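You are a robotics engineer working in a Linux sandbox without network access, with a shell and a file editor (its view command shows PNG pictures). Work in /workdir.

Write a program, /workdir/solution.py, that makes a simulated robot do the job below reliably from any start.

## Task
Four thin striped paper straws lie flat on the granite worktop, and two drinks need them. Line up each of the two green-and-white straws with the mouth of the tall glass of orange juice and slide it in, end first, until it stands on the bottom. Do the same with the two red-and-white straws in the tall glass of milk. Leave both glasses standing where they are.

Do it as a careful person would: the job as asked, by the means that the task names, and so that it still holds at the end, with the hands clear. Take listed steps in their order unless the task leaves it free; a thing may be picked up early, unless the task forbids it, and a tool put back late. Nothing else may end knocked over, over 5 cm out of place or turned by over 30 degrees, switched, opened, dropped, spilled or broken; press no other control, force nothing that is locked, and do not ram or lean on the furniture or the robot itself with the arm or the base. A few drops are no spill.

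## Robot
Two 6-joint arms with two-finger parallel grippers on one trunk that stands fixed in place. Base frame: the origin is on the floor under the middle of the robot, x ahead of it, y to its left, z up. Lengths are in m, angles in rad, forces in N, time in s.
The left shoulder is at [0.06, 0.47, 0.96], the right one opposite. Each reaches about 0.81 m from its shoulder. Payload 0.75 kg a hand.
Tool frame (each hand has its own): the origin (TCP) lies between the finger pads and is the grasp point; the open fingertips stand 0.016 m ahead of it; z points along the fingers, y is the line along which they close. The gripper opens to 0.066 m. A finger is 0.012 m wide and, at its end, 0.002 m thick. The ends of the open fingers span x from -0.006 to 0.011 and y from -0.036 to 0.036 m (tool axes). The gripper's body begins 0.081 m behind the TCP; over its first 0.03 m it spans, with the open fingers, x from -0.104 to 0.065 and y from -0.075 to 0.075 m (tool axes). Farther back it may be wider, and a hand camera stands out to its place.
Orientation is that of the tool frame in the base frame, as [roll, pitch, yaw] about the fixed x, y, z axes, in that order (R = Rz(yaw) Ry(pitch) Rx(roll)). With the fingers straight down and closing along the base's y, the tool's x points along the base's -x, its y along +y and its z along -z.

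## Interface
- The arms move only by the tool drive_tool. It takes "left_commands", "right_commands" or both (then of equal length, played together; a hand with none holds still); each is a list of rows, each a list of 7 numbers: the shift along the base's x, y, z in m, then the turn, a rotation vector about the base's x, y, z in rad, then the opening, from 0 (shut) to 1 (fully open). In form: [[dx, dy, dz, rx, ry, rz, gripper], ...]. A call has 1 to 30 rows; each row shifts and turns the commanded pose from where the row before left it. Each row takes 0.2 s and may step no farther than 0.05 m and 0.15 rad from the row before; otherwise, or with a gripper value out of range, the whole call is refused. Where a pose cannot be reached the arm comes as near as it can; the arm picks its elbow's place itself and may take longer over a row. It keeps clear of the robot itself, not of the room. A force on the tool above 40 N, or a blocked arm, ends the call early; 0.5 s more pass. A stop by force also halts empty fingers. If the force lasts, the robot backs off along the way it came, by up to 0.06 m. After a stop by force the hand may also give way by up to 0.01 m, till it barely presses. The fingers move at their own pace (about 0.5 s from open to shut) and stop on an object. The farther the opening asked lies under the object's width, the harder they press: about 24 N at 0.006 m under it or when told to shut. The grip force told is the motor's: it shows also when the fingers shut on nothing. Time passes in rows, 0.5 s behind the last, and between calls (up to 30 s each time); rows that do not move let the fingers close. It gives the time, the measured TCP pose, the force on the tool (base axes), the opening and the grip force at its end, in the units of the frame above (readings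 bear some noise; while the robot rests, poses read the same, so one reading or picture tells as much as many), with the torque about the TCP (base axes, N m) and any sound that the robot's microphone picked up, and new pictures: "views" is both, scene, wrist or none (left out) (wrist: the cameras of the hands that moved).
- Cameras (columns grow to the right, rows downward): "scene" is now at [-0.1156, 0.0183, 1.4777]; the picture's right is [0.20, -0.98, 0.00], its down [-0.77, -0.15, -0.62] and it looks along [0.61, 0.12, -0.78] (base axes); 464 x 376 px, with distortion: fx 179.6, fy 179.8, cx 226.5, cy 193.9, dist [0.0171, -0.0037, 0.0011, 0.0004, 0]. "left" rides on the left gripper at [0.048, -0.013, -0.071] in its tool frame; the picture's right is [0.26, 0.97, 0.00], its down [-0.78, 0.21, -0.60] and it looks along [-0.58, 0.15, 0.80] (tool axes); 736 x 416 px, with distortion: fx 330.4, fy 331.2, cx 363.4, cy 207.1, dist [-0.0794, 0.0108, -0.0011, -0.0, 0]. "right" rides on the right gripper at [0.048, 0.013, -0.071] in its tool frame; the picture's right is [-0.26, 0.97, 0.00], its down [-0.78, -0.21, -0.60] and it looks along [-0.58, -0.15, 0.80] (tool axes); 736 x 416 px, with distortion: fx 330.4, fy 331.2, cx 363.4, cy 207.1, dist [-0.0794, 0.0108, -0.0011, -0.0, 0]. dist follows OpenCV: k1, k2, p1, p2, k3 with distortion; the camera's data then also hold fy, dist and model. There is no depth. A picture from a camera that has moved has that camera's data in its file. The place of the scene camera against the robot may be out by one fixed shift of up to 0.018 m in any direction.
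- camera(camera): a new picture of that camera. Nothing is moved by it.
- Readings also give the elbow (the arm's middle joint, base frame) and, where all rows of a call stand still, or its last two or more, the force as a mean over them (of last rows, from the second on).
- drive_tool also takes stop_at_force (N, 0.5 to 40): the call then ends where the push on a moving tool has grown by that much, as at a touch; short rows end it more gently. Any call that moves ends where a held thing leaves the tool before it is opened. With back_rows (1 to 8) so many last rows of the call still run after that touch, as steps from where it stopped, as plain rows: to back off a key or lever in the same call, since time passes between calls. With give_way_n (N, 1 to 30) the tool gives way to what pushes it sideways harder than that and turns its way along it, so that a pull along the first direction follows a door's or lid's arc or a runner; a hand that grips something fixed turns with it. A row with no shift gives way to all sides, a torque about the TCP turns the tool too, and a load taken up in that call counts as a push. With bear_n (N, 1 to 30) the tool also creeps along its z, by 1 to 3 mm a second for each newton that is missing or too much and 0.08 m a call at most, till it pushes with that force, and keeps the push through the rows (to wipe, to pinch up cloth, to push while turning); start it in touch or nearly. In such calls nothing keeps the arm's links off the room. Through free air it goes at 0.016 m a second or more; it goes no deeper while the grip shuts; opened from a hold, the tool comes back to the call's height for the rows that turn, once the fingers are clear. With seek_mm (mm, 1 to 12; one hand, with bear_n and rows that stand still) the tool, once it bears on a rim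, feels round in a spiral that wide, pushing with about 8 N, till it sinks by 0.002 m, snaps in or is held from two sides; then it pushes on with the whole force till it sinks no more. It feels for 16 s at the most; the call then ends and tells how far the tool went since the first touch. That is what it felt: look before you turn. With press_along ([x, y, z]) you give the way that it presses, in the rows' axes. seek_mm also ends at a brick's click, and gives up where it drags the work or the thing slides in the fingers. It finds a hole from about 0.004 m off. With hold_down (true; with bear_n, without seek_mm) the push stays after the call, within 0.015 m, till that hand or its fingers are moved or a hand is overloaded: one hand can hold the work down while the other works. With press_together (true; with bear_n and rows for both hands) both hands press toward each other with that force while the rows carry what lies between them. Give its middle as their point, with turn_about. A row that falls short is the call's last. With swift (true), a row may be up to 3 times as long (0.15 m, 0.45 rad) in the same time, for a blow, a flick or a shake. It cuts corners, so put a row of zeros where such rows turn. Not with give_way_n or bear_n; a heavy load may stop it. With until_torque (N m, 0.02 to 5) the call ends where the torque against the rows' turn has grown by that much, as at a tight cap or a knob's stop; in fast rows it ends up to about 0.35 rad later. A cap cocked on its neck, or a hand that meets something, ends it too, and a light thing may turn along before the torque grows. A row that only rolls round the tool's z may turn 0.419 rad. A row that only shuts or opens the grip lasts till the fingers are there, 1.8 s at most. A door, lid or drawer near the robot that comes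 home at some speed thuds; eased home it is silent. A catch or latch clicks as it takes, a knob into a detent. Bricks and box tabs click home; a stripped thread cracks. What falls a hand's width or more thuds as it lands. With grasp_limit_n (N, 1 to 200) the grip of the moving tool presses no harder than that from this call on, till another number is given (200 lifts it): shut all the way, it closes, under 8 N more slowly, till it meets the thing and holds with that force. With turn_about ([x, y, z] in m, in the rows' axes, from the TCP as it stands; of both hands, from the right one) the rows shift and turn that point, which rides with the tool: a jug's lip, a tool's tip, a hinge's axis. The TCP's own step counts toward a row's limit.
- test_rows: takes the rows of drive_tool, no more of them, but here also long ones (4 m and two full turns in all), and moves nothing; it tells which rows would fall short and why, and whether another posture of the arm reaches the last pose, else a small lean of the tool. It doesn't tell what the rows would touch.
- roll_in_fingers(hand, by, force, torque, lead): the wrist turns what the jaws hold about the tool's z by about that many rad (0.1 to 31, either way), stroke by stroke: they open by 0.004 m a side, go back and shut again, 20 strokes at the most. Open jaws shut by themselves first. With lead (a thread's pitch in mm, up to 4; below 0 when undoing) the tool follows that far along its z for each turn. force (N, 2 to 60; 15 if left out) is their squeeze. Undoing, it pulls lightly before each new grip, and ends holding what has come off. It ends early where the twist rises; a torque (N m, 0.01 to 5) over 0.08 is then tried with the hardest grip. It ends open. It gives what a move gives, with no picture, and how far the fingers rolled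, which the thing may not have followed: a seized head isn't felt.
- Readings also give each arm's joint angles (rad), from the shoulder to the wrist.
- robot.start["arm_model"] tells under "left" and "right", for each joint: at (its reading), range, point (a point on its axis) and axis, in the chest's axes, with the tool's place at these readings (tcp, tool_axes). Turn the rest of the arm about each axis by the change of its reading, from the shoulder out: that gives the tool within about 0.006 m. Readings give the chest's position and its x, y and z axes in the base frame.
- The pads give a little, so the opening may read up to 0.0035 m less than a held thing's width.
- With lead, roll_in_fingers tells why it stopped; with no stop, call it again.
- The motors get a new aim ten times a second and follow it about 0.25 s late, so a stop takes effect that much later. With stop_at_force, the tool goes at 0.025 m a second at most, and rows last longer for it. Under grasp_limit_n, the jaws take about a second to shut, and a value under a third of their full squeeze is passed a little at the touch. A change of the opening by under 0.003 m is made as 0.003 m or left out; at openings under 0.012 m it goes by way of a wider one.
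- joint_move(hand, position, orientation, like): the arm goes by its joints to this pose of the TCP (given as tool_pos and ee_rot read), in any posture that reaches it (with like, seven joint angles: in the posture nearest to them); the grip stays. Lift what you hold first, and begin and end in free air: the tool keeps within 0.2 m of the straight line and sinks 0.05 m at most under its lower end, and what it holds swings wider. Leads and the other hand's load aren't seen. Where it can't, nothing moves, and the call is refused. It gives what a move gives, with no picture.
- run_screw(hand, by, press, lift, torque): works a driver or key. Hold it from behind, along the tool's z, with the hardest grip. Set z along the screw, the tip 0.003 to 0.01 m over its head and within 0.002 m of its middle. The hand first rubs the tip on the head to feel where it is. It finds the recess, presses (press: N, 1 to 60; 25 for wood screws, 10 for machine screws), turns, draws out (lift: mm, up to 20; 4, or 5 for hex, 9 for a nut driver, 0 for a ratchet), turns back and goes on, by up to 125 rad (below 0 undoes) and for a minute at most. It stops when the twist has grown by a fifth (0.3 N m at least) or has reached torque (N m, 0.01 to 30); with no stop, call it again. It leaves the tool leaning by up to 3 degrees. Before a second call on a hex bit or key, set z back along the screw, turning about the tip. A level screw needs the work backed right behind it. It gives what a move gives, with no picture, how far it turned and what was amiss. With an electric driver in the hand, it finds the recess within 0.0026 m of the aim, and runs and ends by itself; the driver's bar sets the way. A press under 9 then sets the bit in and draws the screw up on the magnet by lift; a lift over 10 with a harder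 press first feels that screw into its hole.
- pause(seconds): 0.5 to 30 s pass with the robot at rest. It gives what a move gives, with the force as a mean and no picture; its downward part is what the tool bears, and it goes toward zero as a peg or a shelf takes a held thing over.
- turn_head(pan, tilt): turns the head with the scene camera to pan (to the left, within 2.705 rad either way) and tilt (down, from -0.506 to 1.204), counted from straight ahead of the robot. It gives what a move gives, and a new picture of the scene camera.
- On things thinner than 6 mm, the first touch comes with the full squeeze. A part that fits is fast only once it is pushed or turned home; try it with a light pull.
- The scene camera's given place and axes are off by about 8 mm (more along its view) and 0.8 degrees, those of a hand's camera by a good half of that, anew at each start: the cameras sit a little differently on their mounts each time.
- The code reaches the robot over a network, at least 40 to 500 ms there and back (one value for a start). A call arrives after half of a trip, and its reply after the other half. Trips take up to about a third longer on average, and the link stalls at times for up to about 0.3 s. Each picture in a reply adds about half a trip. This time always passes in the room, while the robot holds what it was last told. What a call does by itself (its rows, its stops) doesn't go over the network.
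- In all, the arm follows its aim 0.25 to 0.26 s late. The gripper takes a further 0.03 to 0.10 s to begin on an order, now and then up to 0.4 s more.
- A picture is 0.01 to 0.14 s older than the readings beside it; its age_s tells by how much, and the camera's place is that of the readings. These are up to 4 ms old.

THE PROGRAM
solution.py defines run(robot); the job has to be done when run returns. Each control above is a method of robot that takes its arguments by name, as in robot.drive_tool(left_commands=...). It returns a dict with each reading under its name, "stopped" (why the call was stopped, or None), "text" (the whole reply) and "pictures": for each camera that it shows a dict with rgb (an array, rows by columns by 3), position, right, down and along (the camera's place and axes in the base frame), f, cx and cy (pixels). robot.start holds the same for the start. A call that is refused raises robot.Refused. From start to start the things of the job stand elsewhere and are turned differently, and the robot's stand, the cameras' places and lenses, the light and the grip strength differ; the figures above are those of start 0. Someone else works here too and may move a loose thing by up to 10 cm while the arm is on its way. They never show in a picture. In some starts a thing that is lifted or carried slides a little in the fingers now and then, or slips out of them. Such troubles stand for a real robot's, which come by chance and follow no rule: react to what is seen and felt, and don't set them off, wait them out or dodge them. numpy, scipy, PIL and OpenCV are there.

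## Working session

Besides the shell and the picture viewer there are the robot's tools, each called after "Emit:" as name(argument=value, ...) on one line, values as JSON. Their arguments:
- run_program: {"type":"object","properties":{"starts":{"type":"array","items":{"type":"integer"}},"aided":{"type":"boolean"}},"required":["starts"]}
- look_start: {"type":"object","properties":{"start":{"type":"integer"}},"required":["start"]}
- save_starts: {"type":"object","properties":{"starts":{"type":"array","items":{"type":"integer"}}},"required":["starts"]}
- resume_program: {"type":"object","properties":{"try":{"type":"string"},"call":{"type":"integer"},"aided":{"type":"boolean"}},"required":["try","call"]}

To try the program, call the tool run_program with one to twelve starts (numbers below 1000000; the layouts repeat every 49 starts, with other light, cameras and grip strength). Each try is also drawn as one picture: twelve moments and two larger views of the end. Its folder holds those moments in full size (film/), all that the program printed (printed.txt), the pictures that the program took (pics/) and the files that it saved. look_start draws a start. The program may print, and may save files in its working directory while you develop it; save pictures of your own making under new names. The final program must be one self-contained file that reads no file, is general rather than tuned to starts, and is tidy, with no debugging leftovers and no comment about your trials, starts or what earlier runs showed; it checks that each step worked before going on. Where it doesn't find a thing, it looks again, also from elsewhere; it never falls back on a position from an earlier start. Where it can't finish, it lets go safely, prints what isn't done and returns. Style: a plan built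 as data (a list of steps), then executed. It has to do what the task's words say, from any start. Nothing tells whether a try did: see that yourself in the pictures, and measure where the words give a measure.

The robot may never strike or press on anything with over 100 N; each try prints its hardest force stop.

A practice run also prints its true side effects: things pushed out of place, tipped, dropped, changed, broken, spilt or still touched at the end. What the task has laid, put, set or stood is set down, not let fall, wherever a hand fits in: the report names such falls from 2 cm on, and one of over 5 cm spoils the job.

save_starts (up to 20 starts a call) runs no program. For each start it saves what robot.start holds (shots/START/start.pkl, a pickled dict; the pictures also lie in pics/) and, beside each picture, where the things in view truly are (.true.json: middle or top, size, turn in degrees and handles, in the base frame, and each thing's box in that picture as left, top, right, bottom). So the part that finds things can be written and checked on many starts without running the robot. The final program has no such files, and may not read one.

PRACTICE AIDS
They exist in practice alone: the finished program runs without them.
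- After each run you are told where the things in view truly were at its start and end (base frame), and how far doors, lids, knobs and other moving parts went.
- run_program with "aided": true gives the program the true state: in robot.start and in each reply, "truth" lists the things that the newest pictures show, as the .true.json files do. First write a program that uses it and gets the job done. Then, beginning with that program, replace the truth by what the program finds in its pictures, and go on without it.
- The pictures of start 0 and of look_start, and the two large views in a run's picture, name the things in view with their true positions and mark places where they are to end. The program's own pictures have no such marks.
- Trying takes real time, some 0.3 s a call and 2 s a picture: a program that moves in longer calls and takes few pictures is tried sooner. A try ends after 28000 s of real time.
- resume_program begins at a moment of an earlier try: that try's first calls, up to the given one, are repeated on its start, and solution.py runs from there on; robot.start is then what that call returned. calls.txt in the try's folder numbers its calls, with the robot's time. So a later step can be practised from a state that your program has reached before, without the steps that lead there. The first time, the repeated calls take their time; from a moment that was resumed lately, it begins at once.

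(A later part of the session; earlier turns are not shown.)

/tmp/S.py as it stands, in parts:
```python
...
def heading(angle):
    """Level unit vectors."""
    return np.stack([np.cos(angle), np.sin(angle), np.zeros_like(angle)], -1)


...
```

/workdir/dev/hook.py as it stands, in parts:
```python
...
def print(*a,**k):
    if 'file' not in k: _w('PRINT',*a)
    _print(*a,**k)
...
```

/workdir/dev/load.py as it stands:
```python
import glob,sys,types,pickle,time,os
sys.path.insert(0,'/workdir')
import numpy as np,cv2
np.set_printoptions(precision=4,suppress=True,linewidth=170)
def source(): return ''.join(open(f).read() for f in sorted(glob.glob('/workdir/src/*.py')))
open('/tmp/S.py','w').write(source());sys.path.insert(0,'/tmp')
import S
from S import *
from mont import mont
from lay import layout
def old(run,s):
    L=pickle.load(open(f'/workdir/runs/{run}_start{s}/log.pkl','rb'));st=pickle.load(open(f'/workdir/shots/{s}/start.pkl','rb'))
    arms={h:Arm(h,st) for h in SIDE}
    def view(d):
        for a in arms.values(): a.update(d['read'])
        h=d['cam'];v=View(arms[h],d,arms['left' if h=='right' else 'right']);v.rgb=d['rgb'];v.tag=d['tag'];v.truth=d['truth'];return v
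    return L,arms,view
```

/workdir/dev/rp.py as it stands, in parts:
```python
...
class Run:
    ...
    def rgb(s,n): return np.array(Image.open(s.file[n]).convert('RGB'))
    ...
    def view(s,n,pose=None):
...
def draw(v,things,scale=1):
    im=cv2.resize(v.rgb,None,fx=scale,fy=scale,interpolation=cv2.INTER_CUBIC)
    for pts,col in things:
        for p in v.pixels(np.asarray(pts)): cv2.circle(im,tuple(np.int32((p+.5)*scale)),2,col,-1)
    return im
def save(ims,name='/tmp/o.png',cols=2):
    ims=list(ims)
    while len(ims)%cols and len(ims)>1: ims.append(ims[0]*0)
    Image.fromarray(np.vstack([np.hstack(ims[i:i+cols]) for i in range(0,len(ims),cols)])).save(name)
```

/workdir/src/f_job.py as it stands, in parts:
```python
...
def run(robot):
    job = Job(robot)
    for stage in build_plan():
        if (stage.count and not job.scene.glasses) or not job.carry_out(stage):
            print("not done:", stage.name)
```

Emit:
run_program(starts=[0,1,5,8,18,21,22,27,28,31,40,44], aided=true)

```text
start 0: the program ran to its end; ended at 661 s after 287 calls; force stops 0; side effects: none; picture: runs/023_start0/film.png
truly, at the start (base frame, m): paper straw middle [0.55, 0.25, 0.903], turned -90.0 degrees; glass top [0.612, 0.198, 0.914], turned 153.0 degrees; paper straw middle [0.458, 0.277, 0.903], turned 126.0 degrees; paper straw middle [0.355, -0.049, 0.903], turned -107.0 degrees; glass top [0.446, -0.035, 0.914], turned 24.0 degrees; paper straw middle [0.604, -0.235, 0.903], turned -162.0 degrees; tall glass middle [0.446, -0.035, 0.975], turned 24.0 degrees; tall glass middle [0.612, 0.198, 0.975], turned 153.0 degrees; top island storage unit drawer middle [0.552, -0.12, 0.78], slid to 0.0 (shut 0.0, open 0.475)
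truly, at the end (base frame, m): paper straw middle [0.616, 0.21, 1.008], turned -110.0 degrees; glass top [0.612, 0.198, 0.914], turned 153.0 degrees; paper straw middle [0.628, 0.201, 1.01], turned 6.0 degrees; paper straw middle [0.444, -0.022, 1.009], turned 82.0 degrees; glass top [0.446, -0.035, 0.914], turned 24.0 degrees; paper straw middle [0.462, -0.03, 1.011], turned 14.0 degrees
truly, parts that move: top island storage unit drawer slides from 0 (shut) to 475 (open) mm: 0 at the start, 0 to 0 on the way, 0 at the end; dial turns from 0 (shut) to 355 (open) degrees: 0 at the start, 0 to 0 on the way, 0 at the end; kitchen scale tare button slides from 0 (shut) to 2 (open) mm: -0 at the start, -0 to -0 on the way, -0 at the end; right island crockery cupboard door turns from 0 (shut) to 108 (open) degrees: 0 at the start, 0 to 0 on the way, 0 at the end; peeler swivel turns from -30 (shut) to 30 (open) degrees: 18.7 at the start, 18.7 to 18.7 on the way, 18.7 at the end; second island storage unit drawer slides from 0 (shut) to 475 (open) mm: 0 at the start, 0 to 0 on the way, 0 at the end; third island storage unit drawer slides from 0 (shut) to 475 (open) mm: 0 at the start, 0 to 0 on the way, 0 at the end
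stand green straw 1 in the juice: the glass of juice is not where it was
stand green straw 1 in the juice: the glass of juice is not where it was
stand green straw 2 in the juice: the glass of juice is not where it was
stand green straw 2 in the juice: the glass of juice is not where it was

start 1: the simulator could not run this start; take another

start 5: the program did not end by itself; ended at 157 s after 111 calls; force stops 0; side effects: straws straw7 is still touched; picture: runs/023_start5/film.png
truly, at the start (base frame, m): paper straw middle [0.511, 0.3, 0.903], turned 88.0 degrees; glass top [0.634, 0.137, 0.914], turned -105.0 degrees; paper straw middle [0.38, 0.285, 0.903], turned -152.0 degrees; paper straw middle [0.342, -0.131, 0.903], turned 14.0 degrees; glass top [0.582, -0.053, 0.914], turned -103.0 degrees; paper straw middle [0.387, -0.017, 0.903], turned -149.0 degrees; tall glass middle [0.582, -0.053, 0.975], turned -103.0 degrees; top island storage unit drawer middle [0.502, -0.02, 0.78], slid to 0.0 (shut 0.0, open 0.475); tall glass middle [0.634, 0.137, 0.975], turned -105.0 degrees; dial middle [0.61, -0.23, 0.948], turned to 0.0 degrees (shut 0.0, open 355.0); kitchen timer middle [0.61, -0.23, 0.917], turned -80.0 degrees
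truly, at the end (base frame, m): paper straw middle [0.497, 0.3, 0.903], turned 88.0 degrees; glass top [0.634, 0.137, 0.914], turned -105.0 degrees; paper straw middle [0.634, 0.131, 1.134], turned -23.0 degrees; paper straw middle [0.342, -0.131, 0.903], turned 14.0 degrees; glass top [0.582, -0.053, 0.914], turned -103.0 degrees; paper straw middle [0.387, -0.017, 0.903], turned -149.0 degrees; tall glass middle [0.582, -0.053, 0.975], turned -103.0 degrees; tall glass middle [0.634, 0.137, 0.975], turned -105.0 degrees; dial middle [0.61, -0.23, 0.948], turned to 0.0 degrees (shut 0.0, open 355.0); vegetable peeler middle [0.757, 0.26, 0.943], turned -150.0 degrees; kitchen timer middle [0.61, -0.23, 0.917], turned -80.0 degrees; glass dish middle [0.806, 0.308, 0.934], turned -85.0 degrees; carrot peeling middle [0.822, 0.304, 0.927], turned -74.0 degrees; carrot peeling middle [0.835, 0.321, 0.908], turned -134.0 degrees; top island storage unit drawer middle [0.502, -0.02, 0.78], slid to 0.0 (shut 0.0, open 0.475); carrot peeling middle [0.841, 0.34, 0.907], turned -153.0 degrees
truly, parts that move: top island storage unit drawer slides from 0 (shut) to 475 (open) mm: 0 at the start, 0 to 0 on the way, 0 at the end; dial turns from 0 (shut) to 355 (open) degrees: 0 at the start, 0 to 0 on the way, 0 at the end; kitchen scale tare button slides from 0 (shut) to 2 (open) mm: -0 at the start, -0 to -0 on the way, -0 at the end; second island storage unit drawer slides from 0 (shut) to 475 (open) mm: 0 at the start, 0 to 0 on the way, 0 at the end; right island crockery cupboard door turns from 0 (shut) to 108 (open) degrees: 0 at the start, 0 to 0 on the way, 0 at the end
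stand green straw 1 in the juice: the fingers missed the straw

start 8: the program did not end by itself; ended at 347 s after 182 calls; force stops 0; side effects: none; picture: runs/023_start8/film.png
truly, at the start (base frame, m): paper straw middle [0.508, 0.178, 0.903], turned -98.0 degrees; glass top [0.619, 0.117, 0.914], turned -104.0 degrees; paper straw middle [0.402, 0.104, 0.903], turned -122.0 degrees; paper straw middle [0.537, -0.185, 0.903], turned 66.0 degrees; glass top [0.513, -0.029, 0.914], turned 175.0 degrees; paper straw middle [0.633, -0.127, 0.903], turned -76.0 degrees; tall glass middle [0.513, -0.029, 0.975], turned 175.0 degrees; tall glass middle [0.619, 0.117, 0.975], turned -104.0 degrees; top island storage unit drawer middle [0.502, -0.12, 0.78], slid to 0.0 (shut 0.0, open 0.475); dial middle [0.61, -0.33, 0.948], turned to 0.0 degrees (shut 0.0, open 355.0)
truly, at the end (base frame, m): paper straw middle [0.613, 0.103, 1.01], turned 92.0 degrees; glass top [0.619, 0.117, 0.914], turned -104.0 degrees; paper straw middle [0.635, 0.112, 1.01], turned -4.0 degrees; paper straw middle [0.529, -0.027, 1.011], turned -174.0 degrees; glass top [0.513, -0.029, 0.914], turned 175.0 degrees; paper straw middle [0.633, -0.127, 0.903], turned -76.0 degrees; tall glass middle [0.513, -0.029, 0.975], turned 175.0 degrees; tall glass middle [0.619, 0.117, 0.975], turned -104.0 degrees; top island storage unit drawer middle [0.502, -0.12, 0.78], slid to 0.0 (shut 0.0, open 0.475); dial middle [0.61, -0.33, 0.948], turned to 0.0 degrees (shut 0.0, open 355.0); kitchen timer middle [0.61, -0.33, 0.917], turned -80.0 degrees; vegetable peeler middle [0.757, 0.16, 0.943], turned -150.0 degrees; carrot peeling middle [0.762, 0.175, 0.907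], turned -117.0 degrees; carrot peeling middle [0.782, 0.156, 0.91], turned -156.0 degrees; kitchen scale tare button middle [0.73, -0.329, 0.919], slid to -0.0 (shut 0.0, open 0.002); carrot peeling middle [0.768, 0.223, 0.908], turned -98.0 degrees
truly, parts that move: top island storage unit drawer slides from 0 (shut) to 475 (open) mm: 0 at the start, 0 to 0 on the way, 0 at the end; dial turns from 0 (shut) to 355 (open) degrees: 0 at the start, 0 to 0 on the way, 0 at the end; kitchen scale tare button slides from 0 (shut) to 2 (open) mm: -0 at the start, -0 to -0 on the way, -0 at the end; second island storage unit drawer slides from 0 (shut) to 475 (open) mm: 0 at the start, 0 to 0 on the way, 0 at the end; peeler swivel turns from -30 (shut) to 30 (open) degrees: 18.7 at the start, 18.7 to 18.7 on the way, 18.7 at the end; third island storage unit drawer slides from 0 (shut) to 475 (open) mm: 0 at the start, 0 to 0 on the way, 0 at the end
stand green straw 2 in the juice: the straw is not seen standing in the glass

start 18: the program ran to its end; ended at 575 s after 239 calls; force stops 0; side effects: none; picture: runs/023_start18/film.png
truly, at the start (base frame, m): paper straw middle [0.524, 0.205, 0.903], turned -61.0 degrees; glass top [0.421, 0.019, 0.914], turned -91.0 degrees; paper straw middle [0.396, 0.308, 0.903], turned -107.0 degrees; paper straw middle [0.339, -0.129, 0.903], turned -96.0 degrees; glass top [0.524, -0.025, 0.914], turned 115.0 degrees; paper straw middle [0.385, -0.142, 0.903], turned -86.0 degrees; tall glass middle [0.421, 0.019, 0.975], turned -91.0 degrees; tall glass middle [0.524, -0.025, 0.975], turned 115.0 degrees; top island storage unit drawer middle [0.502, -0.12, 0.78], slid to 0.0 (shut 0.0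, open 0.475); dial middle [0.61, -0.33, 0.948], turned to 0.0 degrees (shut 0.0, open 355.0); top island utensil unit drawer middle [0.503, 0.98, 0.78], slid to 0.0 (shut 0.0, open 0.475); kitchen timer middle [0.61, -0.33, 0.917], turned -80.0 degrees
truly, at the end (base frame, m): paper straw middle [0.431, 0.028, 1.009], turned -160.0 degrees; glass top [0.421, 0.019, 0.914], turned -91.0 degrees; paper straw middle [0.431, 0.006, 1.011], turned -55.0 degrees; paper straw middle [0.525, -0.012, 1.009], turned 78.0 degrees; glass top [0.524, -0.025, 0.914], turned 115.0 degrees; paper straw middle [0.537, -0.014, 1.011], turned 27.0 degrees
truly, parts that move: top island storage unit drawer slides from 0 (shut) to 475 (open) mm: 0 at the start, 0 to 0 on the way, 0 at the end; dial turns from 0 (shut) to 355 (open) degrees: 0 at the start, 0 to 0 on the way, 0 at the end; top island utensil unit drawer slides from 0 (shut) to 475 (open) mm: 0 at the start, 0 to 0 on the way, 0 at the end; kitchen scale tare button slides from 0 (shut) to 2 (open) mm: -0 at the start, -0 to -0 on the way, -0 at the end; second island storage unit drawer slides from 0 (shut) to 475 (open) mm: 0 at the start, 0 to 0 on the way, 0 at the end; third island storage unit drawer slides from 0 (shut) to 475 (open) mm: 0 at the start, 0 to 0 on the way, 0 at the end
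stand red straw 1 in the milk: the glass of milk is not where it was

start 21: the program ran to its end; ended at 528 s after 280 calls; force stops 0; side effects: none; picture: runs/023_start21/film.png
truly, at the start (base frame, m): paper straw middle [0.514, 0.031, 0.903], turned 4.0 degrees; glass top [0.636, -0.097, 0.914], turned -30.0 degrees; paper straw middle [0.325, 0.118, 0.903], turned 76.0 degrees; paper straw middle [0.347, -0.122, 0.903], turned 88.0 degrees; glass top [0.434, -0.08, 0.914], turned -132.0 degrees; paper straw middle [0.583, -0.308, 0.903], turned -170.0 degrees; tall glass middle [0.434, -0.08, 0.975], turned -132.0 degrees; tall glass middle [0.636, -0.097, 0.975], turned -30.0 degrees; top island storage unit drawer middle [0.502, -0.22, 0.78], slid to 0.0 (shut 0.0, open 0.475); dial middle [0.61, -0.43, 0.948], turned to 0.0 degrees (shut 0.0, open 355.0); kitchen timer middle [0.61, -0.43, 0.917], turned -80.0 degrees
truly, at the end (base frame, m): glass top [0.636, -0.097, 0.914], turned -30.0 degrees; paper straw middle [0.441, -0.065, 1.011], turned -119.0 degrees; glass top [0.434, -0.08, 0.914], turned -132.0 degrees; paper straw middle [0.443, -0.087, 1.008], turned -23.0 degrees
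truly, parts that move: top island storage unit drawer slides from 0 (shut) to 475 (open) mm: 0 at the start, 0 to 0 on the way, 0 at the end; dial turns from 0 (shut) to 355 (open) degrees: 0 at the start, 0 to 0 on the way, 0 at the end; kitchen scale tare button slides from 0 (shut) to 2 (open) mm: -0 at the start, -0 to -0 on the way, -0 at the end; second island storage unit drawer slides from 0 (shut) to 475 (open) mm: 0 at the start, 0 to 0 on the way, 0 at the end; right island crockery cupboard door turns from 0 (shut) to 108 (open) degrees: 0 at the start, 0 to 0 on the way, 0 at the end; peeler swivel turns from -30 (shut) to 30 (open) degrees: 18.7 at the start, 18.7 to 18.7 on the way, 18.7 at the end; third island storage unit drawer slides from 0 (shut) to 475 (open) mm: 0 at the start, 0 to 0 on the way, 0 at the end
stand green straw 1 in the juice: the fingers missed the straw

start 22: the simulator could not run this start; take another

start 27: the program ran to its end; ended at 726 s after 302 calls; force stops 0; side effects: none; picture: runs/023_start27/film.png
truly, at the start (base frame, m): paper straw middle [0.532, 0.154, 0.903], turned -176.0 degrees; glass top [0.469, 0.094, 0.914], turned -169.0 degrees; paper straw middle [0.323, 0.222, 0.903], turned 111.0 degrees; paper straw middle [0.293, -0.123, 0.903], turned 102.0 degrees; glass top [0.512, 0.003, 0.914], turned -170.0 degrees; paper straw middle [0.432, -0.281, 0.903], turned 94.0 degrees; tall glass middle [0.469, 0.094, 0.975], turned -169.0 degrees; tall glass middle [0.512, 0.003, 0.975], turned -170.0 degrees; top island storage unit drawer middle [0.502, -0.12, 0.78], slid to 0.0 (shut 0.0, open 0.475); dial middle [0.61, -0.33, 0.948], turned to 0.0 degrees (shut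 0.0, open 355.0)
truly, at the end (base frame, m): paper straw middle [0.473, 0.106, 1.008], turned -126.0 degrees; glass top [0.469, 0.094, 0.914], turned -168.0 degrees; paper straw middle [0.485, 0.09, 1.011], turned -19.0 degrees; paper straw middle [0.509, 0.014, 1.008], turned -90.0 degrees; glass top [0.512, 0.003, 0.914], turned -169.0 degrees; paper straw middle [0.527, 0.01, 1.011], turned 23.0 degrees
truly, parts that move: top island storage unit drawer slides from 0 (shut) to 475 (open) mm: 0 at the start, 0 to 0 on the way, 0 at the end; dial turns from 0 (shut) to 355 (open) degrees: 0 at the start, 0 to 0 on the way, 0 at the end; kitchen scale tare button slides from 0 (shut) to 2 (open) mm: -0 at the start, -0 to -0 on the way, -0 at the end; right island crockery cupboard door turns from 0 (shut) to 108 (open) degrees: 0 at the start, 0 to 0 on the way, 0 at the end; second island storage unit drawer slides from 0 (shut) to 475 (open) mm: 0 at the start, 0 to 0 on the way, 0 at the end; third island storage unit drawer slides from 0 (shut) to 475 (open) mm: 0 at the start, 0 to 0 on the way, 0 at the end; peeler swivel turns from -30 (shut) to 30 (open) degrees: 18.7 at the start, 18.7 to 18.7 on the way, 18.7 at the end
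stand red straw 2 in the milk: the straw is not seen in the fingers

start 28: the simulator could not run this start; take another

start 31: the program did not end by itself; ended at 511 s after 233 calls; force stops 0; side effects: none; picture: runs/023_start31/film.png
truly, at the start (base frame, m): paper straw middle [0.511, 0.231, 0.903], turned 114.0 degrees; glass top [0.675, 0.147, 0.914], turned 27.0 degrees; paper straw middle [0.515, 0.057, 0.903], turned 39.0 degrees; paper straw middle [0.46, -0.119, 0.903], turned -38.0 degrees; glass top [0.658, -0.026, 0.914], turned -91.0 degrees; paper straw middle [0.596, -0.235, 0.903], turned 11.0 degrees; tall glass middle [0.675, 0.147, 0.975], turned 27.0 degrees; tall glass middle [0.658, -0.026, 0.975], turned -91.0 degrees
truly, at the end (base frame, m): paper straw middle [0.688, 0.143, 1.009], turned -7.0 degrees; glass top [0.675, 0.147, 0.914], turned 27.0 degrees; paper straw middle [0.682, 0.145, 1.009], turned 167.0 degrees; paper straw middle [0.46, -0.119, 0.903], turned -38.0 degrees; glass top [0.658, -0.026, 0.914], turned -91.0 degrees; paper straw middle [0.596, -0.235, 0.903], turned 11.0 degrees; tall glass middle [0.675, 0.147, 0.975], turned 27.0 degrees; banana peel middle [0.782, 0.484, 0.936], turned -90.0 degrees; foot end of the peeled banana middle [0.788, 0.441, 0.942], turned 104.0 degrees
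truly, parts that move: dial turns from 0 (shut) to 355 (open) degrees: 0 at the start, 0 to 0 on the way, 0 at the end; right island crockery cupboard door turns from 0 (shut) to 108 (open) degrees: 0 at the start, 0 to 0 on the way, 0 at the end; top island storage unit drawer slides from 0 (shut) to 475 (open) mm: 0 at the start, 0 to 0 on the way, 0 at the end; peeler swivel turns from -30 (shut) to 30 (open) degrees: 18.7 at the start, 18.7 to 18.7 on the way, 18.7 at the end; kitchen scale tare button slides from 0 (shut) to 2 (open) mm: -0 at the start, -0 to -0 on the way, -0 at the end; second island storage unit drawer slides from 0 (shut) to 475 (open) mm: 0 at the start, 0 to 0 on the way, 0 at the end
stand green straw 2 in the juice: the straw is not seen standing in the glass
stand green straw 2 in the juice: no green straw was found on the worktop
stand green straw 2 in the juice: no green straw was found on the worktop

start 40: the simulator could not run this start; take another

start 44: the program ran to its end; ended at 508 s after 242 calls; force stops 0; side effects: none; picture: runs/023_start44/film.png
truly, at the start (base frame, m): paper straw middle [0.55, 0.25, 0.903], turned -90.0 degrees; glass top [0.595, 0.09, 0.914], turned 94.0 degrees; paper straw middle [0.507, 0.196, 0.903], turned -81.0 degrees; paper straw middle [0.419, -0.093, 0.903], turned 17.0 degrees; glass top [0.52, -0.003, 0.914], turned -175.0 degrees; paper straw middle [0.463, -0.267, 0.903], turned 44.0 degrees; tall glass middle [0.52, -0.003, 0.975], turned -175.0 degrees; tall glass middle [0.595, 0.09, 0.975], turned 94.0 degrees; top island storage unit drawer middle [0.552, -0.12, 0.78], slid to 0.0 (shut 0.0, open 0.475)
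truly, at the end (base frame, m): paper straw middle [0.604, 0.096, 1.008], turned -161.0 degrees; glass top [0.595, 0.09, 0.914], turned 94.0 degrees; paper straw middle [0.611, 0.09, 1.011], turned 179.0 degrees; paper straw middle [0.523, 0.014, 1.011], turned -114.0 degrees; glass top [0.52, -0.003, 0.914], turned -175.0 degrees; paper straw middle [0.516, 0.006, 1.007], turned -65.0 degrees
truly, parts that move: top island storage unit drawer slides from 0 (shut) to 475 (open) mm: 0 at the start, 0 to 0 on the way, 0 at the end; dial turns from 0 (shut) to 355 (open) degrees: 0 at the start, 0 to 0 on the way, 0 at the end; kitchen scale tare button slides from 0 (shut) to 2 (open) mm: -0 at the start, -0 to -0 on the way, -0 at the end; peeler swivel turns from -30 (shut) to 30 (open) degrees: 18.7 at the start, 18.7 to 18.7 on the way, 18.7 at the end; second island storage unit drawer slides from 0 (shut) to 475 (open) mm: 0 at the start, 0 to 0 on the way, 0 at the end
```

```bash
cd /workdir; ls runs | tail -14; for s in 5 8 31; do echo == $s; ls runs/023_start$s; tail -5 runs/023_start$s/printed.txt; tail -4 runs/023_start$s/dev.txt | cut -c1-250; tail -3 runs/023_start$s/calls.txt | cut -c1-200; done; grep -h END runs/023_*/dev.txt; free -m; nproc
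```

```text
021_start5
022_start5
023_start0
023_start1
023_start18
023_start21
023_start22
023_start27
023_start28
023_start31
023_start40
023_start44
023_start5
023_start8
== 5
calls.txt
dev.txt
film
film.png
pics
printed.txt
solution.py
stand green straw 1 in the juice: the fingers missed the straw
 156.2         miss [-0.2 -0.8 -2. ] [ 0.1 -0.2 -0.4]
 156.2    #110 PIC right ties 8 off [ 0.  -0.5  0.2] [ 0.02 -0.02  0.01]
 156.2         TRUE {'name': 'paper straw', 'centre': [0.635, 0.131, 1.134], 'size': [0.197, 0.006, 0.006], 'yaw': -25.0, 'tilt': 90, 'foot_top_z': [1.036, 1.233]}
 156.2    find_glass [110] juice -> [0.63, 0.1405, 1.05]
109 156.2 s drive_tool
110 156.3 s camera
111 156.8 s camera
== 8
calls.txt
dev.txt
film
film.png
pics
printed.txt
solution.py
stand green straw 2 in the juice: the straw is not seen standing in the glass
 346.1    #181 PIC left ties 9 off [ 0.4  0.5 -0.1] [ 0.02 -0.07  0.01]
 346.1         TRUE {'name': 'paper straw', 'centre': [0.613, 0.103, 1.01], 'size': [0.197, 0.006, 0.006], 'yaw': 92.0, 'tilt': 75, 'foot_top_z': [0.914, 1.105]}
 346.1         TRUE {'name': 'paper straw', 'centre': [0.635, 0.112, 1.01], 'size': [0.197, 0.006, 0.006], 'yaw': -4.0, 'tilt': 77, 'foot_top_z': [0.914, 1.107]}
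 346.1         TRUE {'name': 'paper straw', 'centre': [0.529, -0.027, 1.011], 'size': [0.197, 0.006, 0.006], 'yaw': -174.0, 'tilt': 80, 'foot_top_z': [0.914, 1.107]}
180 346.1 s drive_tool
181 346.3 s camera
182 347.1 s camera
== 31
calls.txt
dev.txt
film
film.png
pics
printed.txt
solution.py
stand green straw 2 in the juice: the straw is not seen standing in the glass
stand green straw 2 in the juice: no green straw was found on the worktop
stand green straw 2 in the juice: no green straw was found on the worktop
 500.4    #230 PIC left ties 9 off [-0.   0.4  0.1] [0.01 0.01 0.07]
 500.4         TRUE {'name': 'paper straw', 'centre': [0.688, 0.143, 1.009], 'size': [0.197, 0.006, 0.006], 'yaw': -7.0, 'tilt': 75, 'foot_top_z': [0.914, 1.105]}
 500.4         TRUE {'name': 'paper straw', 'centre': [0.682, 0.145, 1.009], 'size': [0.197, 0.006, 0.006], 'yaw': 167.0, 'tilt': 75, 'foot_top_z': [0.914, 1.105]}
 510.6    #232 l p [0.4565 0.3609 1.209 ] lag [ 5.3 -1.  -6.2] [0.7 2.8 0.5] op 66.0/66.1/0.1  q [-0.27 -0.13  1.32 -0.01  1.36  2.74]
231 509.3 s drive_tool
232 510.6 s drive_tool
233 510.9 s camera
 660.6 END cpu 212.837923618
 575.2 END cpu 194.714662394
 528.4 END cpu 206.153338516
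 725.7 END cpu 221.244129587
 507.6 END cpu 200.894752501
               total        used        free      shared  buff/cache   available
Mem:            3984         289        3788          13          60        3695
Swap:              0           0           0
2
```

```bash
cd /workdir; dmesg 2>/dev/null | tail -5; cat /sys/fs/cgroup/memory.events 2>/dev/null; for s in 1 22 28 40; do echo == $s; ls -la --time-style=full-iso runs/023_start$s | tail -n +4 | cut -c24-; tail -2 runs/023_start$s/dev.txt | cut -c1-250; done; ls -la --time-style=full-iso runs/023_*/dev.txt
```

```text
== 1
nt  4096 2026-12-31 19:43:25.983912316 +0000 .link
nt 20132 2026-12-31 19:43:25.966868513 +0000 dev.txt
nt  4096 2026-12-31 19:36:36.426848934 +0000 pics
nt   140 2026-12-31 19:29:16.120376653 +0000 printed.txt
nt 72905 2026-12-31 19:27:01.385054502 +0000 solution.py
 198.2    #120 l p [0.5485 0.0243 1.234 ] lag [ 11.2  -4.6 -23.4] [2.4 2.5 1.4] op 5.4/5.4/0.9 foot [0.5527 0.0141 1.0604] q [-0.6   0.43  1.03 -1.34  0.5  -1.84]
 198.2         miss [ 0.9  0.1 -3. ] [-0.   0.1  0.3]
== 22
nt  4096 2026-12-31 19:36:45.586849372 +0000 .link
nt 18537 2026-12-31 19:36:44.542849322 +0000 dev.txt
nt  4096 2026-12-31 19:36:45.586849372 +0000 pics
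nt     0 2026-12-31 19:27:01.854635852 +0000 printed.txt
nt 72905 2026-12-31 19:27:01.552316841 +0000 solution.py
 161.6 LOOK_AT []
 167.1    #99 r p [0.4948 0.0548 1.1853] lag [-0.7 -1.7 -2.5] [-0.9  0.1 -0.7] op 66.0/65.9/0.0  q [0.77 0.56 0.81 0.71 0.64 1.5 ]
== 28
nt  4096 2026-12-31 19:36:43.878849291 +0000 .link
nt 17408 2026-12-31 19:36:45.346849361 +0000 dev.txt
nt  4096 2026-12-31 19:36:30.914848671 +0000 pics
nt    77 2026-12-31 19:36:37.090848966 +0000 printed.txt
nt 72905 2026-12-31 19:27:31.522230120 +0000 solution.py
 153.0    grasp ('left', np.float64(2.16), array([0.4292, 0.2009, 0.9144]), array([-0.3657, -0.0189, -0.9305]), [[0.0208, -0.0, 0.0198], [-0.1643, -0.0, -0.0475]])
 153.0 PINCH ['green']
== 40
nt 12288 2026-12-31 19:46:37.610877675 +0000 .link
nt 34427 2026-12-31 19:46:34.506877526 +0000 dev.txt
nt  4096 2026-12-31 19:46:37.606877675 +0000 pics
nt     0 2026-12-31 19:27:16.323780692 +0000 printed.txt
nt 72905 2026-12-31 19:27:16.043997945 +0000 solution.py
 285.1         TRUE {'name': 'paper straw', 'centre': [0.553, -0.035, 1.129], 'size': [0.197, 0.006, 0.006], 'yaw': -142.0, 'tilt': 86, 'foot_top_z': [1.031, 1.228]}
 285.1    find_glass [157] milk -> [0.5528, -0.0462, 1.05]
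-rw-r--r-- 1 agent agent 71331 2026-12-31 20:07:09.370936561 +0000 runs/023_start0/dev.txt
-rw-r--r-- 1 agent agent 20132 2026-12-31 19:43:25.966868513 +0000 runs/023_start1/dev.txt
-rw-r--r-- 1 agent agent 62755 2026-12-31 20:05:30.494931834 +0000 runs/023_start18/dev.txt
-rw-r--r-- 1 agent agent 68320 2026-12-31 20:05:31.554931884 +0000 runs/023_start21/dev.txt
-rw-r--r-- 1 agent agent 18537 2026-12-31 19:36:44.542849322 +0000 runs/023_start22/dev.txt
-rw-r--r-- 1 agent agent 79719 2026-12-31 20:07:32.178937651 +0000 runs/023_start27/dev.txt
-rw-r--r-- 1 agent agent 17408 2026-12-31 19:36:45.346849361 +0000 runs/023_start28/dev.txt
-rw-r--r-- 1 agent agent 50076 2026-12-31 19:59:17.470914001 +0000 runs/023_start31/dev.txt
-rw-r--r-- 1 agent agent 34427 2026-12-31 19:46:34.506877526 +0000 runs/023_start40/dev.txt
-rw-r--r-- 1 agent agent 62553 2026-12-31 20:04:43.682929596 +0000 runs/023_start44/dev.txt
-rw-r--r-- 1 agent agent 18052 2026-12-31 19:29:42.078829126 +0000 runs/023_start5/dev.txt
-rw-r--r-- 1 agent agent 41685 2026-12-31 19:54:34.934900494 +0000 runs/023_start8/dev.txt
```

```bash
cd /workdir; grep -n -E "PRINT|find_glass|LINE_UP|grasp " runs/023_start0/dev.txt | cut -c1-200; echo; grep -n -E "PRINT|find_glass" runs/023_start18/dev.txt | cut -c1-200
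```

```text
28:  54.5    find_glass [4, 6, 8, 11, 13, 16, 18, 20, 23, 25] juice -> [0.6132, 0.1978, 1.05]
29:  54.5    find_glass [4, 6, 8, 11, 13, 16, 18, 20, 23, 25] milk -> [0.4477, -0.0344, 1.05]
42:  66.1    grasp ('left', np.float64(0.28), array([0.4197, 0.3334, 0.9155]), array([-0.1019,  0.1406, -0.9848]), [[0.0217, 0.0, 0.0165], [-0.1723, 0.0, -0.0177]])
75:  83.3 LINE_UP ['green']
88:  97.5    find_glass [48] juice -> None
96: 110.0    find_glass [52] juice -> [0.6124, 0.1968, 1.05]
97: 110.0 PRINT stand green straw 1 in the juice: the glass of juice is not where it was
100: 110.0 LINE_UP ['green']
110: 136.1    find_glass [59] juice -> None
118: 141.3    find_glass [62] juice -> None
119: 141.3 PRINT stand green straw 1 in the juice: the glass of juice is not where it was
122: 141.3 LINE_UP ['green']
132: 168.6    find_glass [68] juice -> [0.6135, 0.1959, 1.05]
150: 205.9    find_glass [75] juice -> [0.6135, 0.1959, 1.05]
196: 239.3    grasp ('left', np.float64(2.71), array([0.5493, 0.3262, 0.9156]), array([ 0.2588, -0.0005, -0.9659]), [[0.022, 0.0, 0.013], [-0.175, 0.0, 0.013]])
250: 283.9 LINE_UP ['green']
264: 300.1    find_glass [135] juice -> None
274: 335.4    find_glass [138] juice -> None
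275: 335.4 PRINT stand green straw 2 in the juice: the glass of juice is not where it was
278: 335.4 LINE_UP ['green']
291: 348.8    find_glass [144] juice -> None
301: 357.1    find_glass [147] juice -> None
302: 357.1 PRINT stand green straw 2 in the juice: the glass of juice is not where it was
305: 357.1 LINE_UP ['green']
320: 408.2    find_glass [155] juice -> [0.6137, 0.1961, 1.05]
336: 413.4    find_glass [160] juice -> [0.6137, 0.196, 1.05]
393: 449.1    grasp ('right', np.float64(0.0), array([ 0.5326, -0.2582,  0.916 ]), array([ 0., -0., -1.]), [[0.022, -0.0, 0.013], [-0.175, -0.0, 0.013]])
434: 522.3 LINE_UP ['red']
445: 534.9    find_glass [206] milk -> [0.447, -0.0334, 1.05]
463: 539.9    find_glass [211] milk -> [0.4471, -0.0334, 1.05]
523: 574.2    grasp ('right', np.float64(0.49), array([ 0.3323, -0.1206,  0.9159]), array([ 0.1326, -0.0421, -0.9903]), [[0.022, -0.0, 0.013], [-0.175, -0.0, 0.013]])
565: 598.0 LINE_UP ['red']
577: 610.9    find_glass [254] milk -> [0.4469, -0.0335, 1.05]
597: 616.2    find_glass [259] milk -> [0.447, -0.0336, 1.05]
668: 643.6    find_glass [279, 281] juice -> [0.6131, 0.1983, 1.05]
685: 650.8    find_glass [283, 285] milk -> [0.4473, -0.0341, 1.05]

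28:  58.9    find_glass [4, 6, 8, 11, 13, 16, 18, 20, 23, 25] juice -> [0.418, 0.0178, 1.05]
29:  58.9    find_glass [4, 6, 8, 11, 13, 16, 18, 20, 23, 25] milk -> [0.5203, -0.0272, 1.05]
90: 116.1    find_glass [53] juice -> [0.4172, 0.017, 1.05]
102: 120.2    find_glass [57] juice -> [0.4172, 0.017, 1.05]
197: 223.0    find_glass [98] juice -> [0.4177, 0.0164, 1.05]
217: 231.8    find_glass [105] juice -> [0.4177, 0.0164, 1.05]
318: 312.0    find_glass [147] milk -> None
330: 349.6    find_glass [150] milk -> [0.5197, -0.0274, 1.05]
331: 349.6 PRINT stand red straw 1 in the milk: the glass of milk is not where it was
346: 364.0    find_glass [155] milk -> [0.52, -0.026, 1.05]
372: 376.2    find_glass [164] milk -> [0.5201, -0.026, 1.05]
481: 517.0    find_glass [205] milk -> [0.5197, -0.0262, 1.05]
503: 524.6    find_glass [211] milk -> [0.5196, -0.0261, 1.05]
575: 556.3    find_glass [231, 233] juice -> [0.4179, 0.0181, 1.05]
592: 563.5    find_glass [235, 237] milk -> [0.5204, -0.0269, 1.05]
```

```bash
cd /workdir/dev; cat > t20.py <<'E'
from rp import *
R=Run('023_start0');R2=Run('023_start18')
ims=[]
for r,ns,m in ((R,(48,59,62,135,138),np.array([0.6132,0.1978,1.05])),(R2,(147,),np.array([0.5203,-0.0272,1.05]))):
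  for n in ns:
    v=r.view(n);ims.append(draw(v,[(m+0.04*heading(np.arange(8)*np.pi/4),(255,0,255))]))
save(ims)
E
python t20.py
```

```text
(no output)
```

View /tmp/o.png

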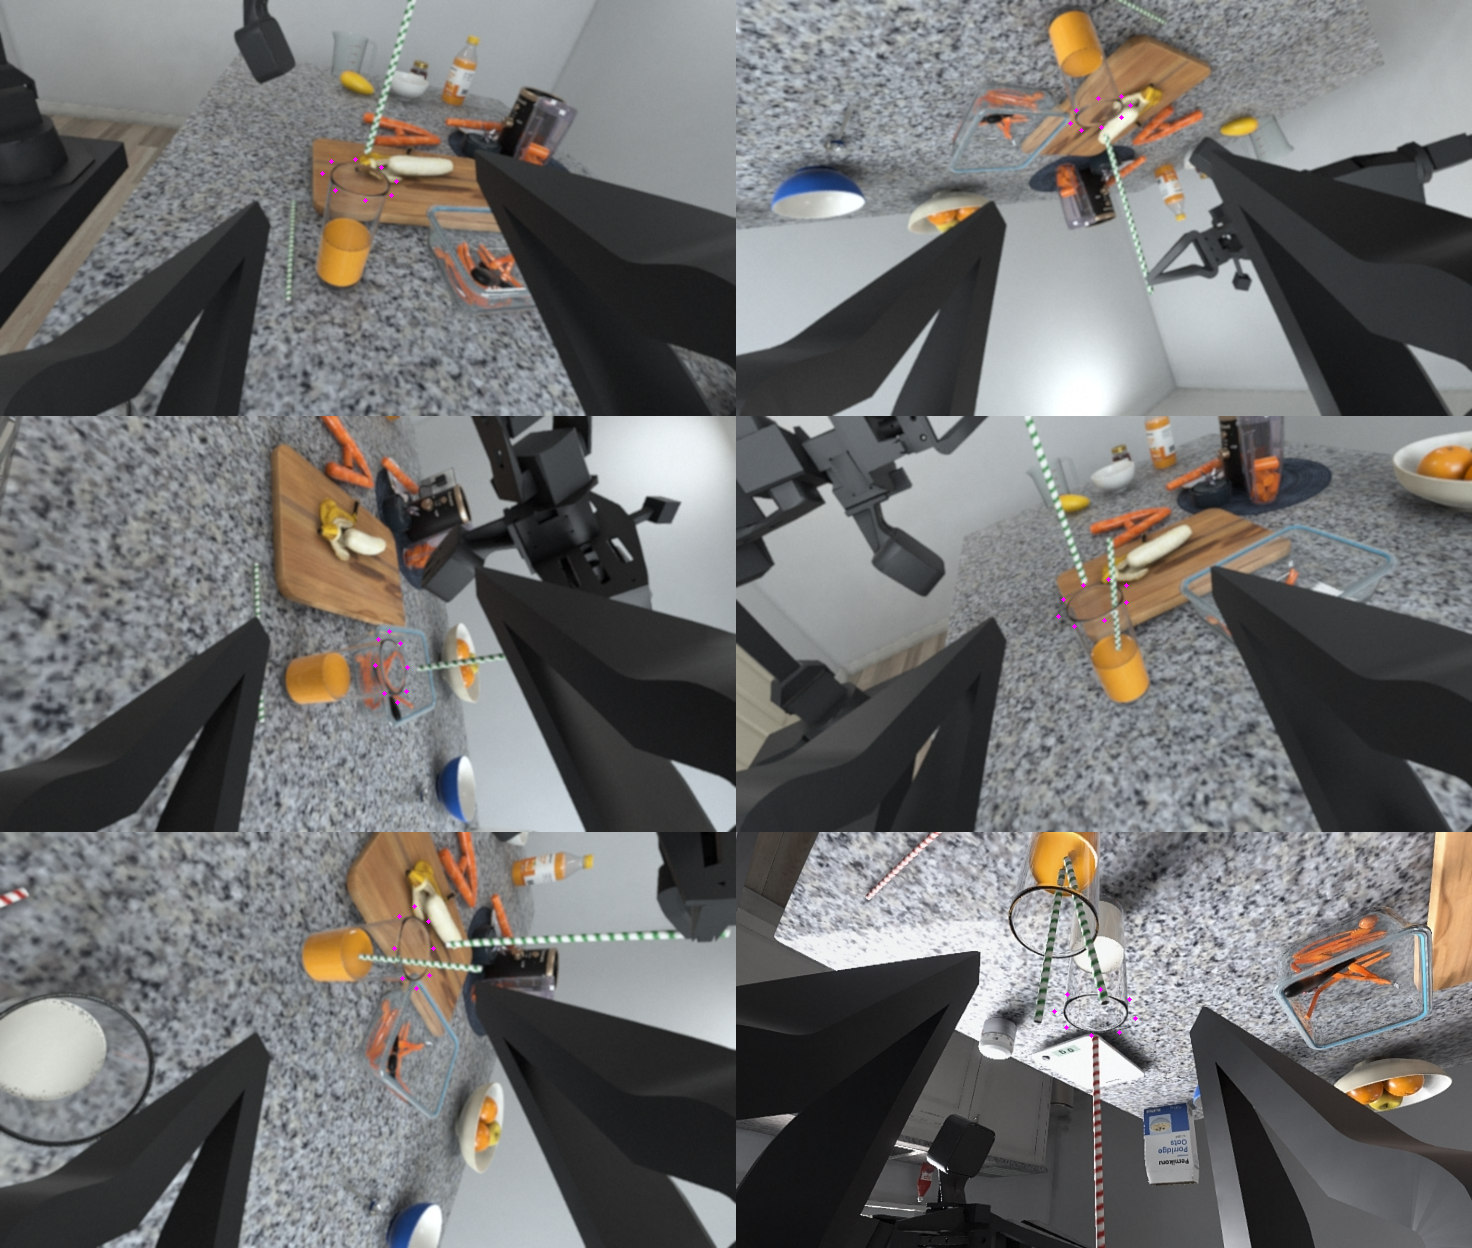

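```bash
cd /workdir/dev; cat > replay.py <<'E'
"""replay a logged run against the current source (only valid while the code asks for the same calls)"""
from rp import *
import resource,cProfile,pstats
class Fake:
    class Refused(Exception): pass
    def __init__(s,R): s.R=R;s.start=R.start;s.i=0
    def __getattr__(s,name):
        def g(**kw):
            s.i+=1
            if s.i>=len(s.R.EV): raise SystemExit
            n,k,d=s.R.EV[s.i]
            if n!=name: print('diverged at',s.i,n,name);raise SystemExit
            d=dict(d);d['pictures']={c:dict(p,rgb=s.R.rgb(s.i)) for c,p in d['pictures'].items()}
            return d
        return g
if __name__=='__main__':
    R=Run(sys.argv[1]);pr=cProfile.Profile();pr.enable()
    try: run(Fake(R))
    except SystemExit: pass
    pr.disable();print('rss MB',resource.getrusage(0).ru_maxrss/1e3,'cpu',time.process_time())
    pstats.Stats(pr).sort_stats('cumtime').print_stats(45)
E
python replay.py 023_start44 2>&1 | cut -c1-150
```

```text
rss MB 823.716 cpu 34.115448614
         9176050 function calls (9176038 primitive calls) in 33.332 seconds

   Ordered by: cumulative time
   List reduced from 501 to 45 due to restriction <45>

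   ncalls  tottime  percall  cumtime  percall filename:lineno(function)
        1    0.000    0.000   33.332   33.332 /tmp/S.py:1431(run)
        9    0.000    0.000   33.328    3.703 /tmp/S.py:1393(carry_out)
       33    0.000    0.000   33.328    1.010 /tmp/S.py:1384(attempt)
       54    0.002    0.000   15.429    0.286 /tmp/S.py:1121(picture)
       66    0.074    0.001   12.573    0.191 /tmp/S.py:542(best_fit)
       44    0.051    0.001   11.082    0.252 /tmp/S.py:422(add)
        4    0.000    0.000    7.675    1.919 /tmp/S.py:1301(line_up)
      515    1.209    0.002    6.316    0.012 /tmp/S.py:755(gaps)
       47    0.491    0.010    5.825    0.124 /tmp/S.py:429(adjust)
       12    0.000    0.000    5.669    0.472 /tmp/S.py:1183(measure_load)
       12    0.000    0.000    5.669    0.472 /tmp/S.py:1178(find_load)
        1    0.005    0.005    5.597    5.597 /tmp/S.py:1215(survey)
     1864    1.219    0.001    5.447    0.003 /tmp/S.py:499(straw_evidence)
        4    0.000    0.000    5.434    1.358 /tmp/S.py:1247(pick_up)
      780    0.017    0.000    5.432    0.007 /tmp/S.py:526(straw_score)
       47    0.002    0.000    4.905    0.104 /tmp/S.py:417(tie)
      575    0.228    0.000    4.904    0.009 /tmp/S.py:364(match_grain)
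     4060    0.873    0.000    4.384    0.001 /tmp/S.py:327(pixels)
        4    0.000    0.000    4.256    1.064 /tmp/S.py:1358(check_standing)
        8    0.000    0.000    4.044    0.505 /tmp/S.py:1128(look_at)
    21868    4.000    0.000    4.000    0.000 {matchTemplate}
   101972    3.758    0.000    3.758    0.000 {method 'reduce' of 'numpy.ufunc' objects}
       54    0.379    0.007    3.737    0.069 /tmp/S.py:298(__init__)
        4    0.000    0.000    3.691    0.923 /tmp/S.py:1332(enter)
       17    0.000    0.000    3.661    0.215 /tmp/S.py:858(insertion)
      255    0.032    0.000    3.608    0.014 /tmp/S.py:873(cost)
      238    0.002    0.000    3.582    0.015 /tmp/S.py:895(<lambda>)
     4164    3.302    0.001    3.520    0.001 /tmp/S.py:283(pixels)
        4    0.000    0.000    3.455    0.864 /tmp/S.py:1341(slide_down)
     3082    1.920    0.001    3.449    0.001 /tmp/S.py:71(distance_to_segment)
    57264    0.849    0.000    3.359    0.000 /tmp/S.py:355(hits)
        2    0.000    0.000    3.198    1.599 /tmp/S.py:1225(inspect_glass)
       84    0.162    0.002    3.106    0.037 /tmp/S.py:342(flatten)
       36    0.000    0.000    2.996    0.083 /tmp/S.py:1058(travel)
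        4    0.001    0.000    2.967    0.742 /tmp/S.py:901(best_grasp)
        1    0.039    0.039    2.899    2.899 /tmp/S.py:393(__init__)
       36    0.002    0.000    2.895    0.080 /tmp/S.py:795(route)
      144    0.004    0.000    2.848    0.020 /tmp/S.py:805(clearance)
       36    0.005    0.000    2.790    0.077 /tmp/S.py:809(score)
       12    0.000    0.000    2.647    0.221 /tmp/S.py:631(find_held)
      360    0.016    0.000    2.588    0.007 /tmp/S.py:646(score)
        4    0.000    0.000    2.421    0.605 /tmp/S.py:1266(pinch)
        8    0.000    0.000    2.373    0.297 /tmp/S.py:1198(sight_straw)
```

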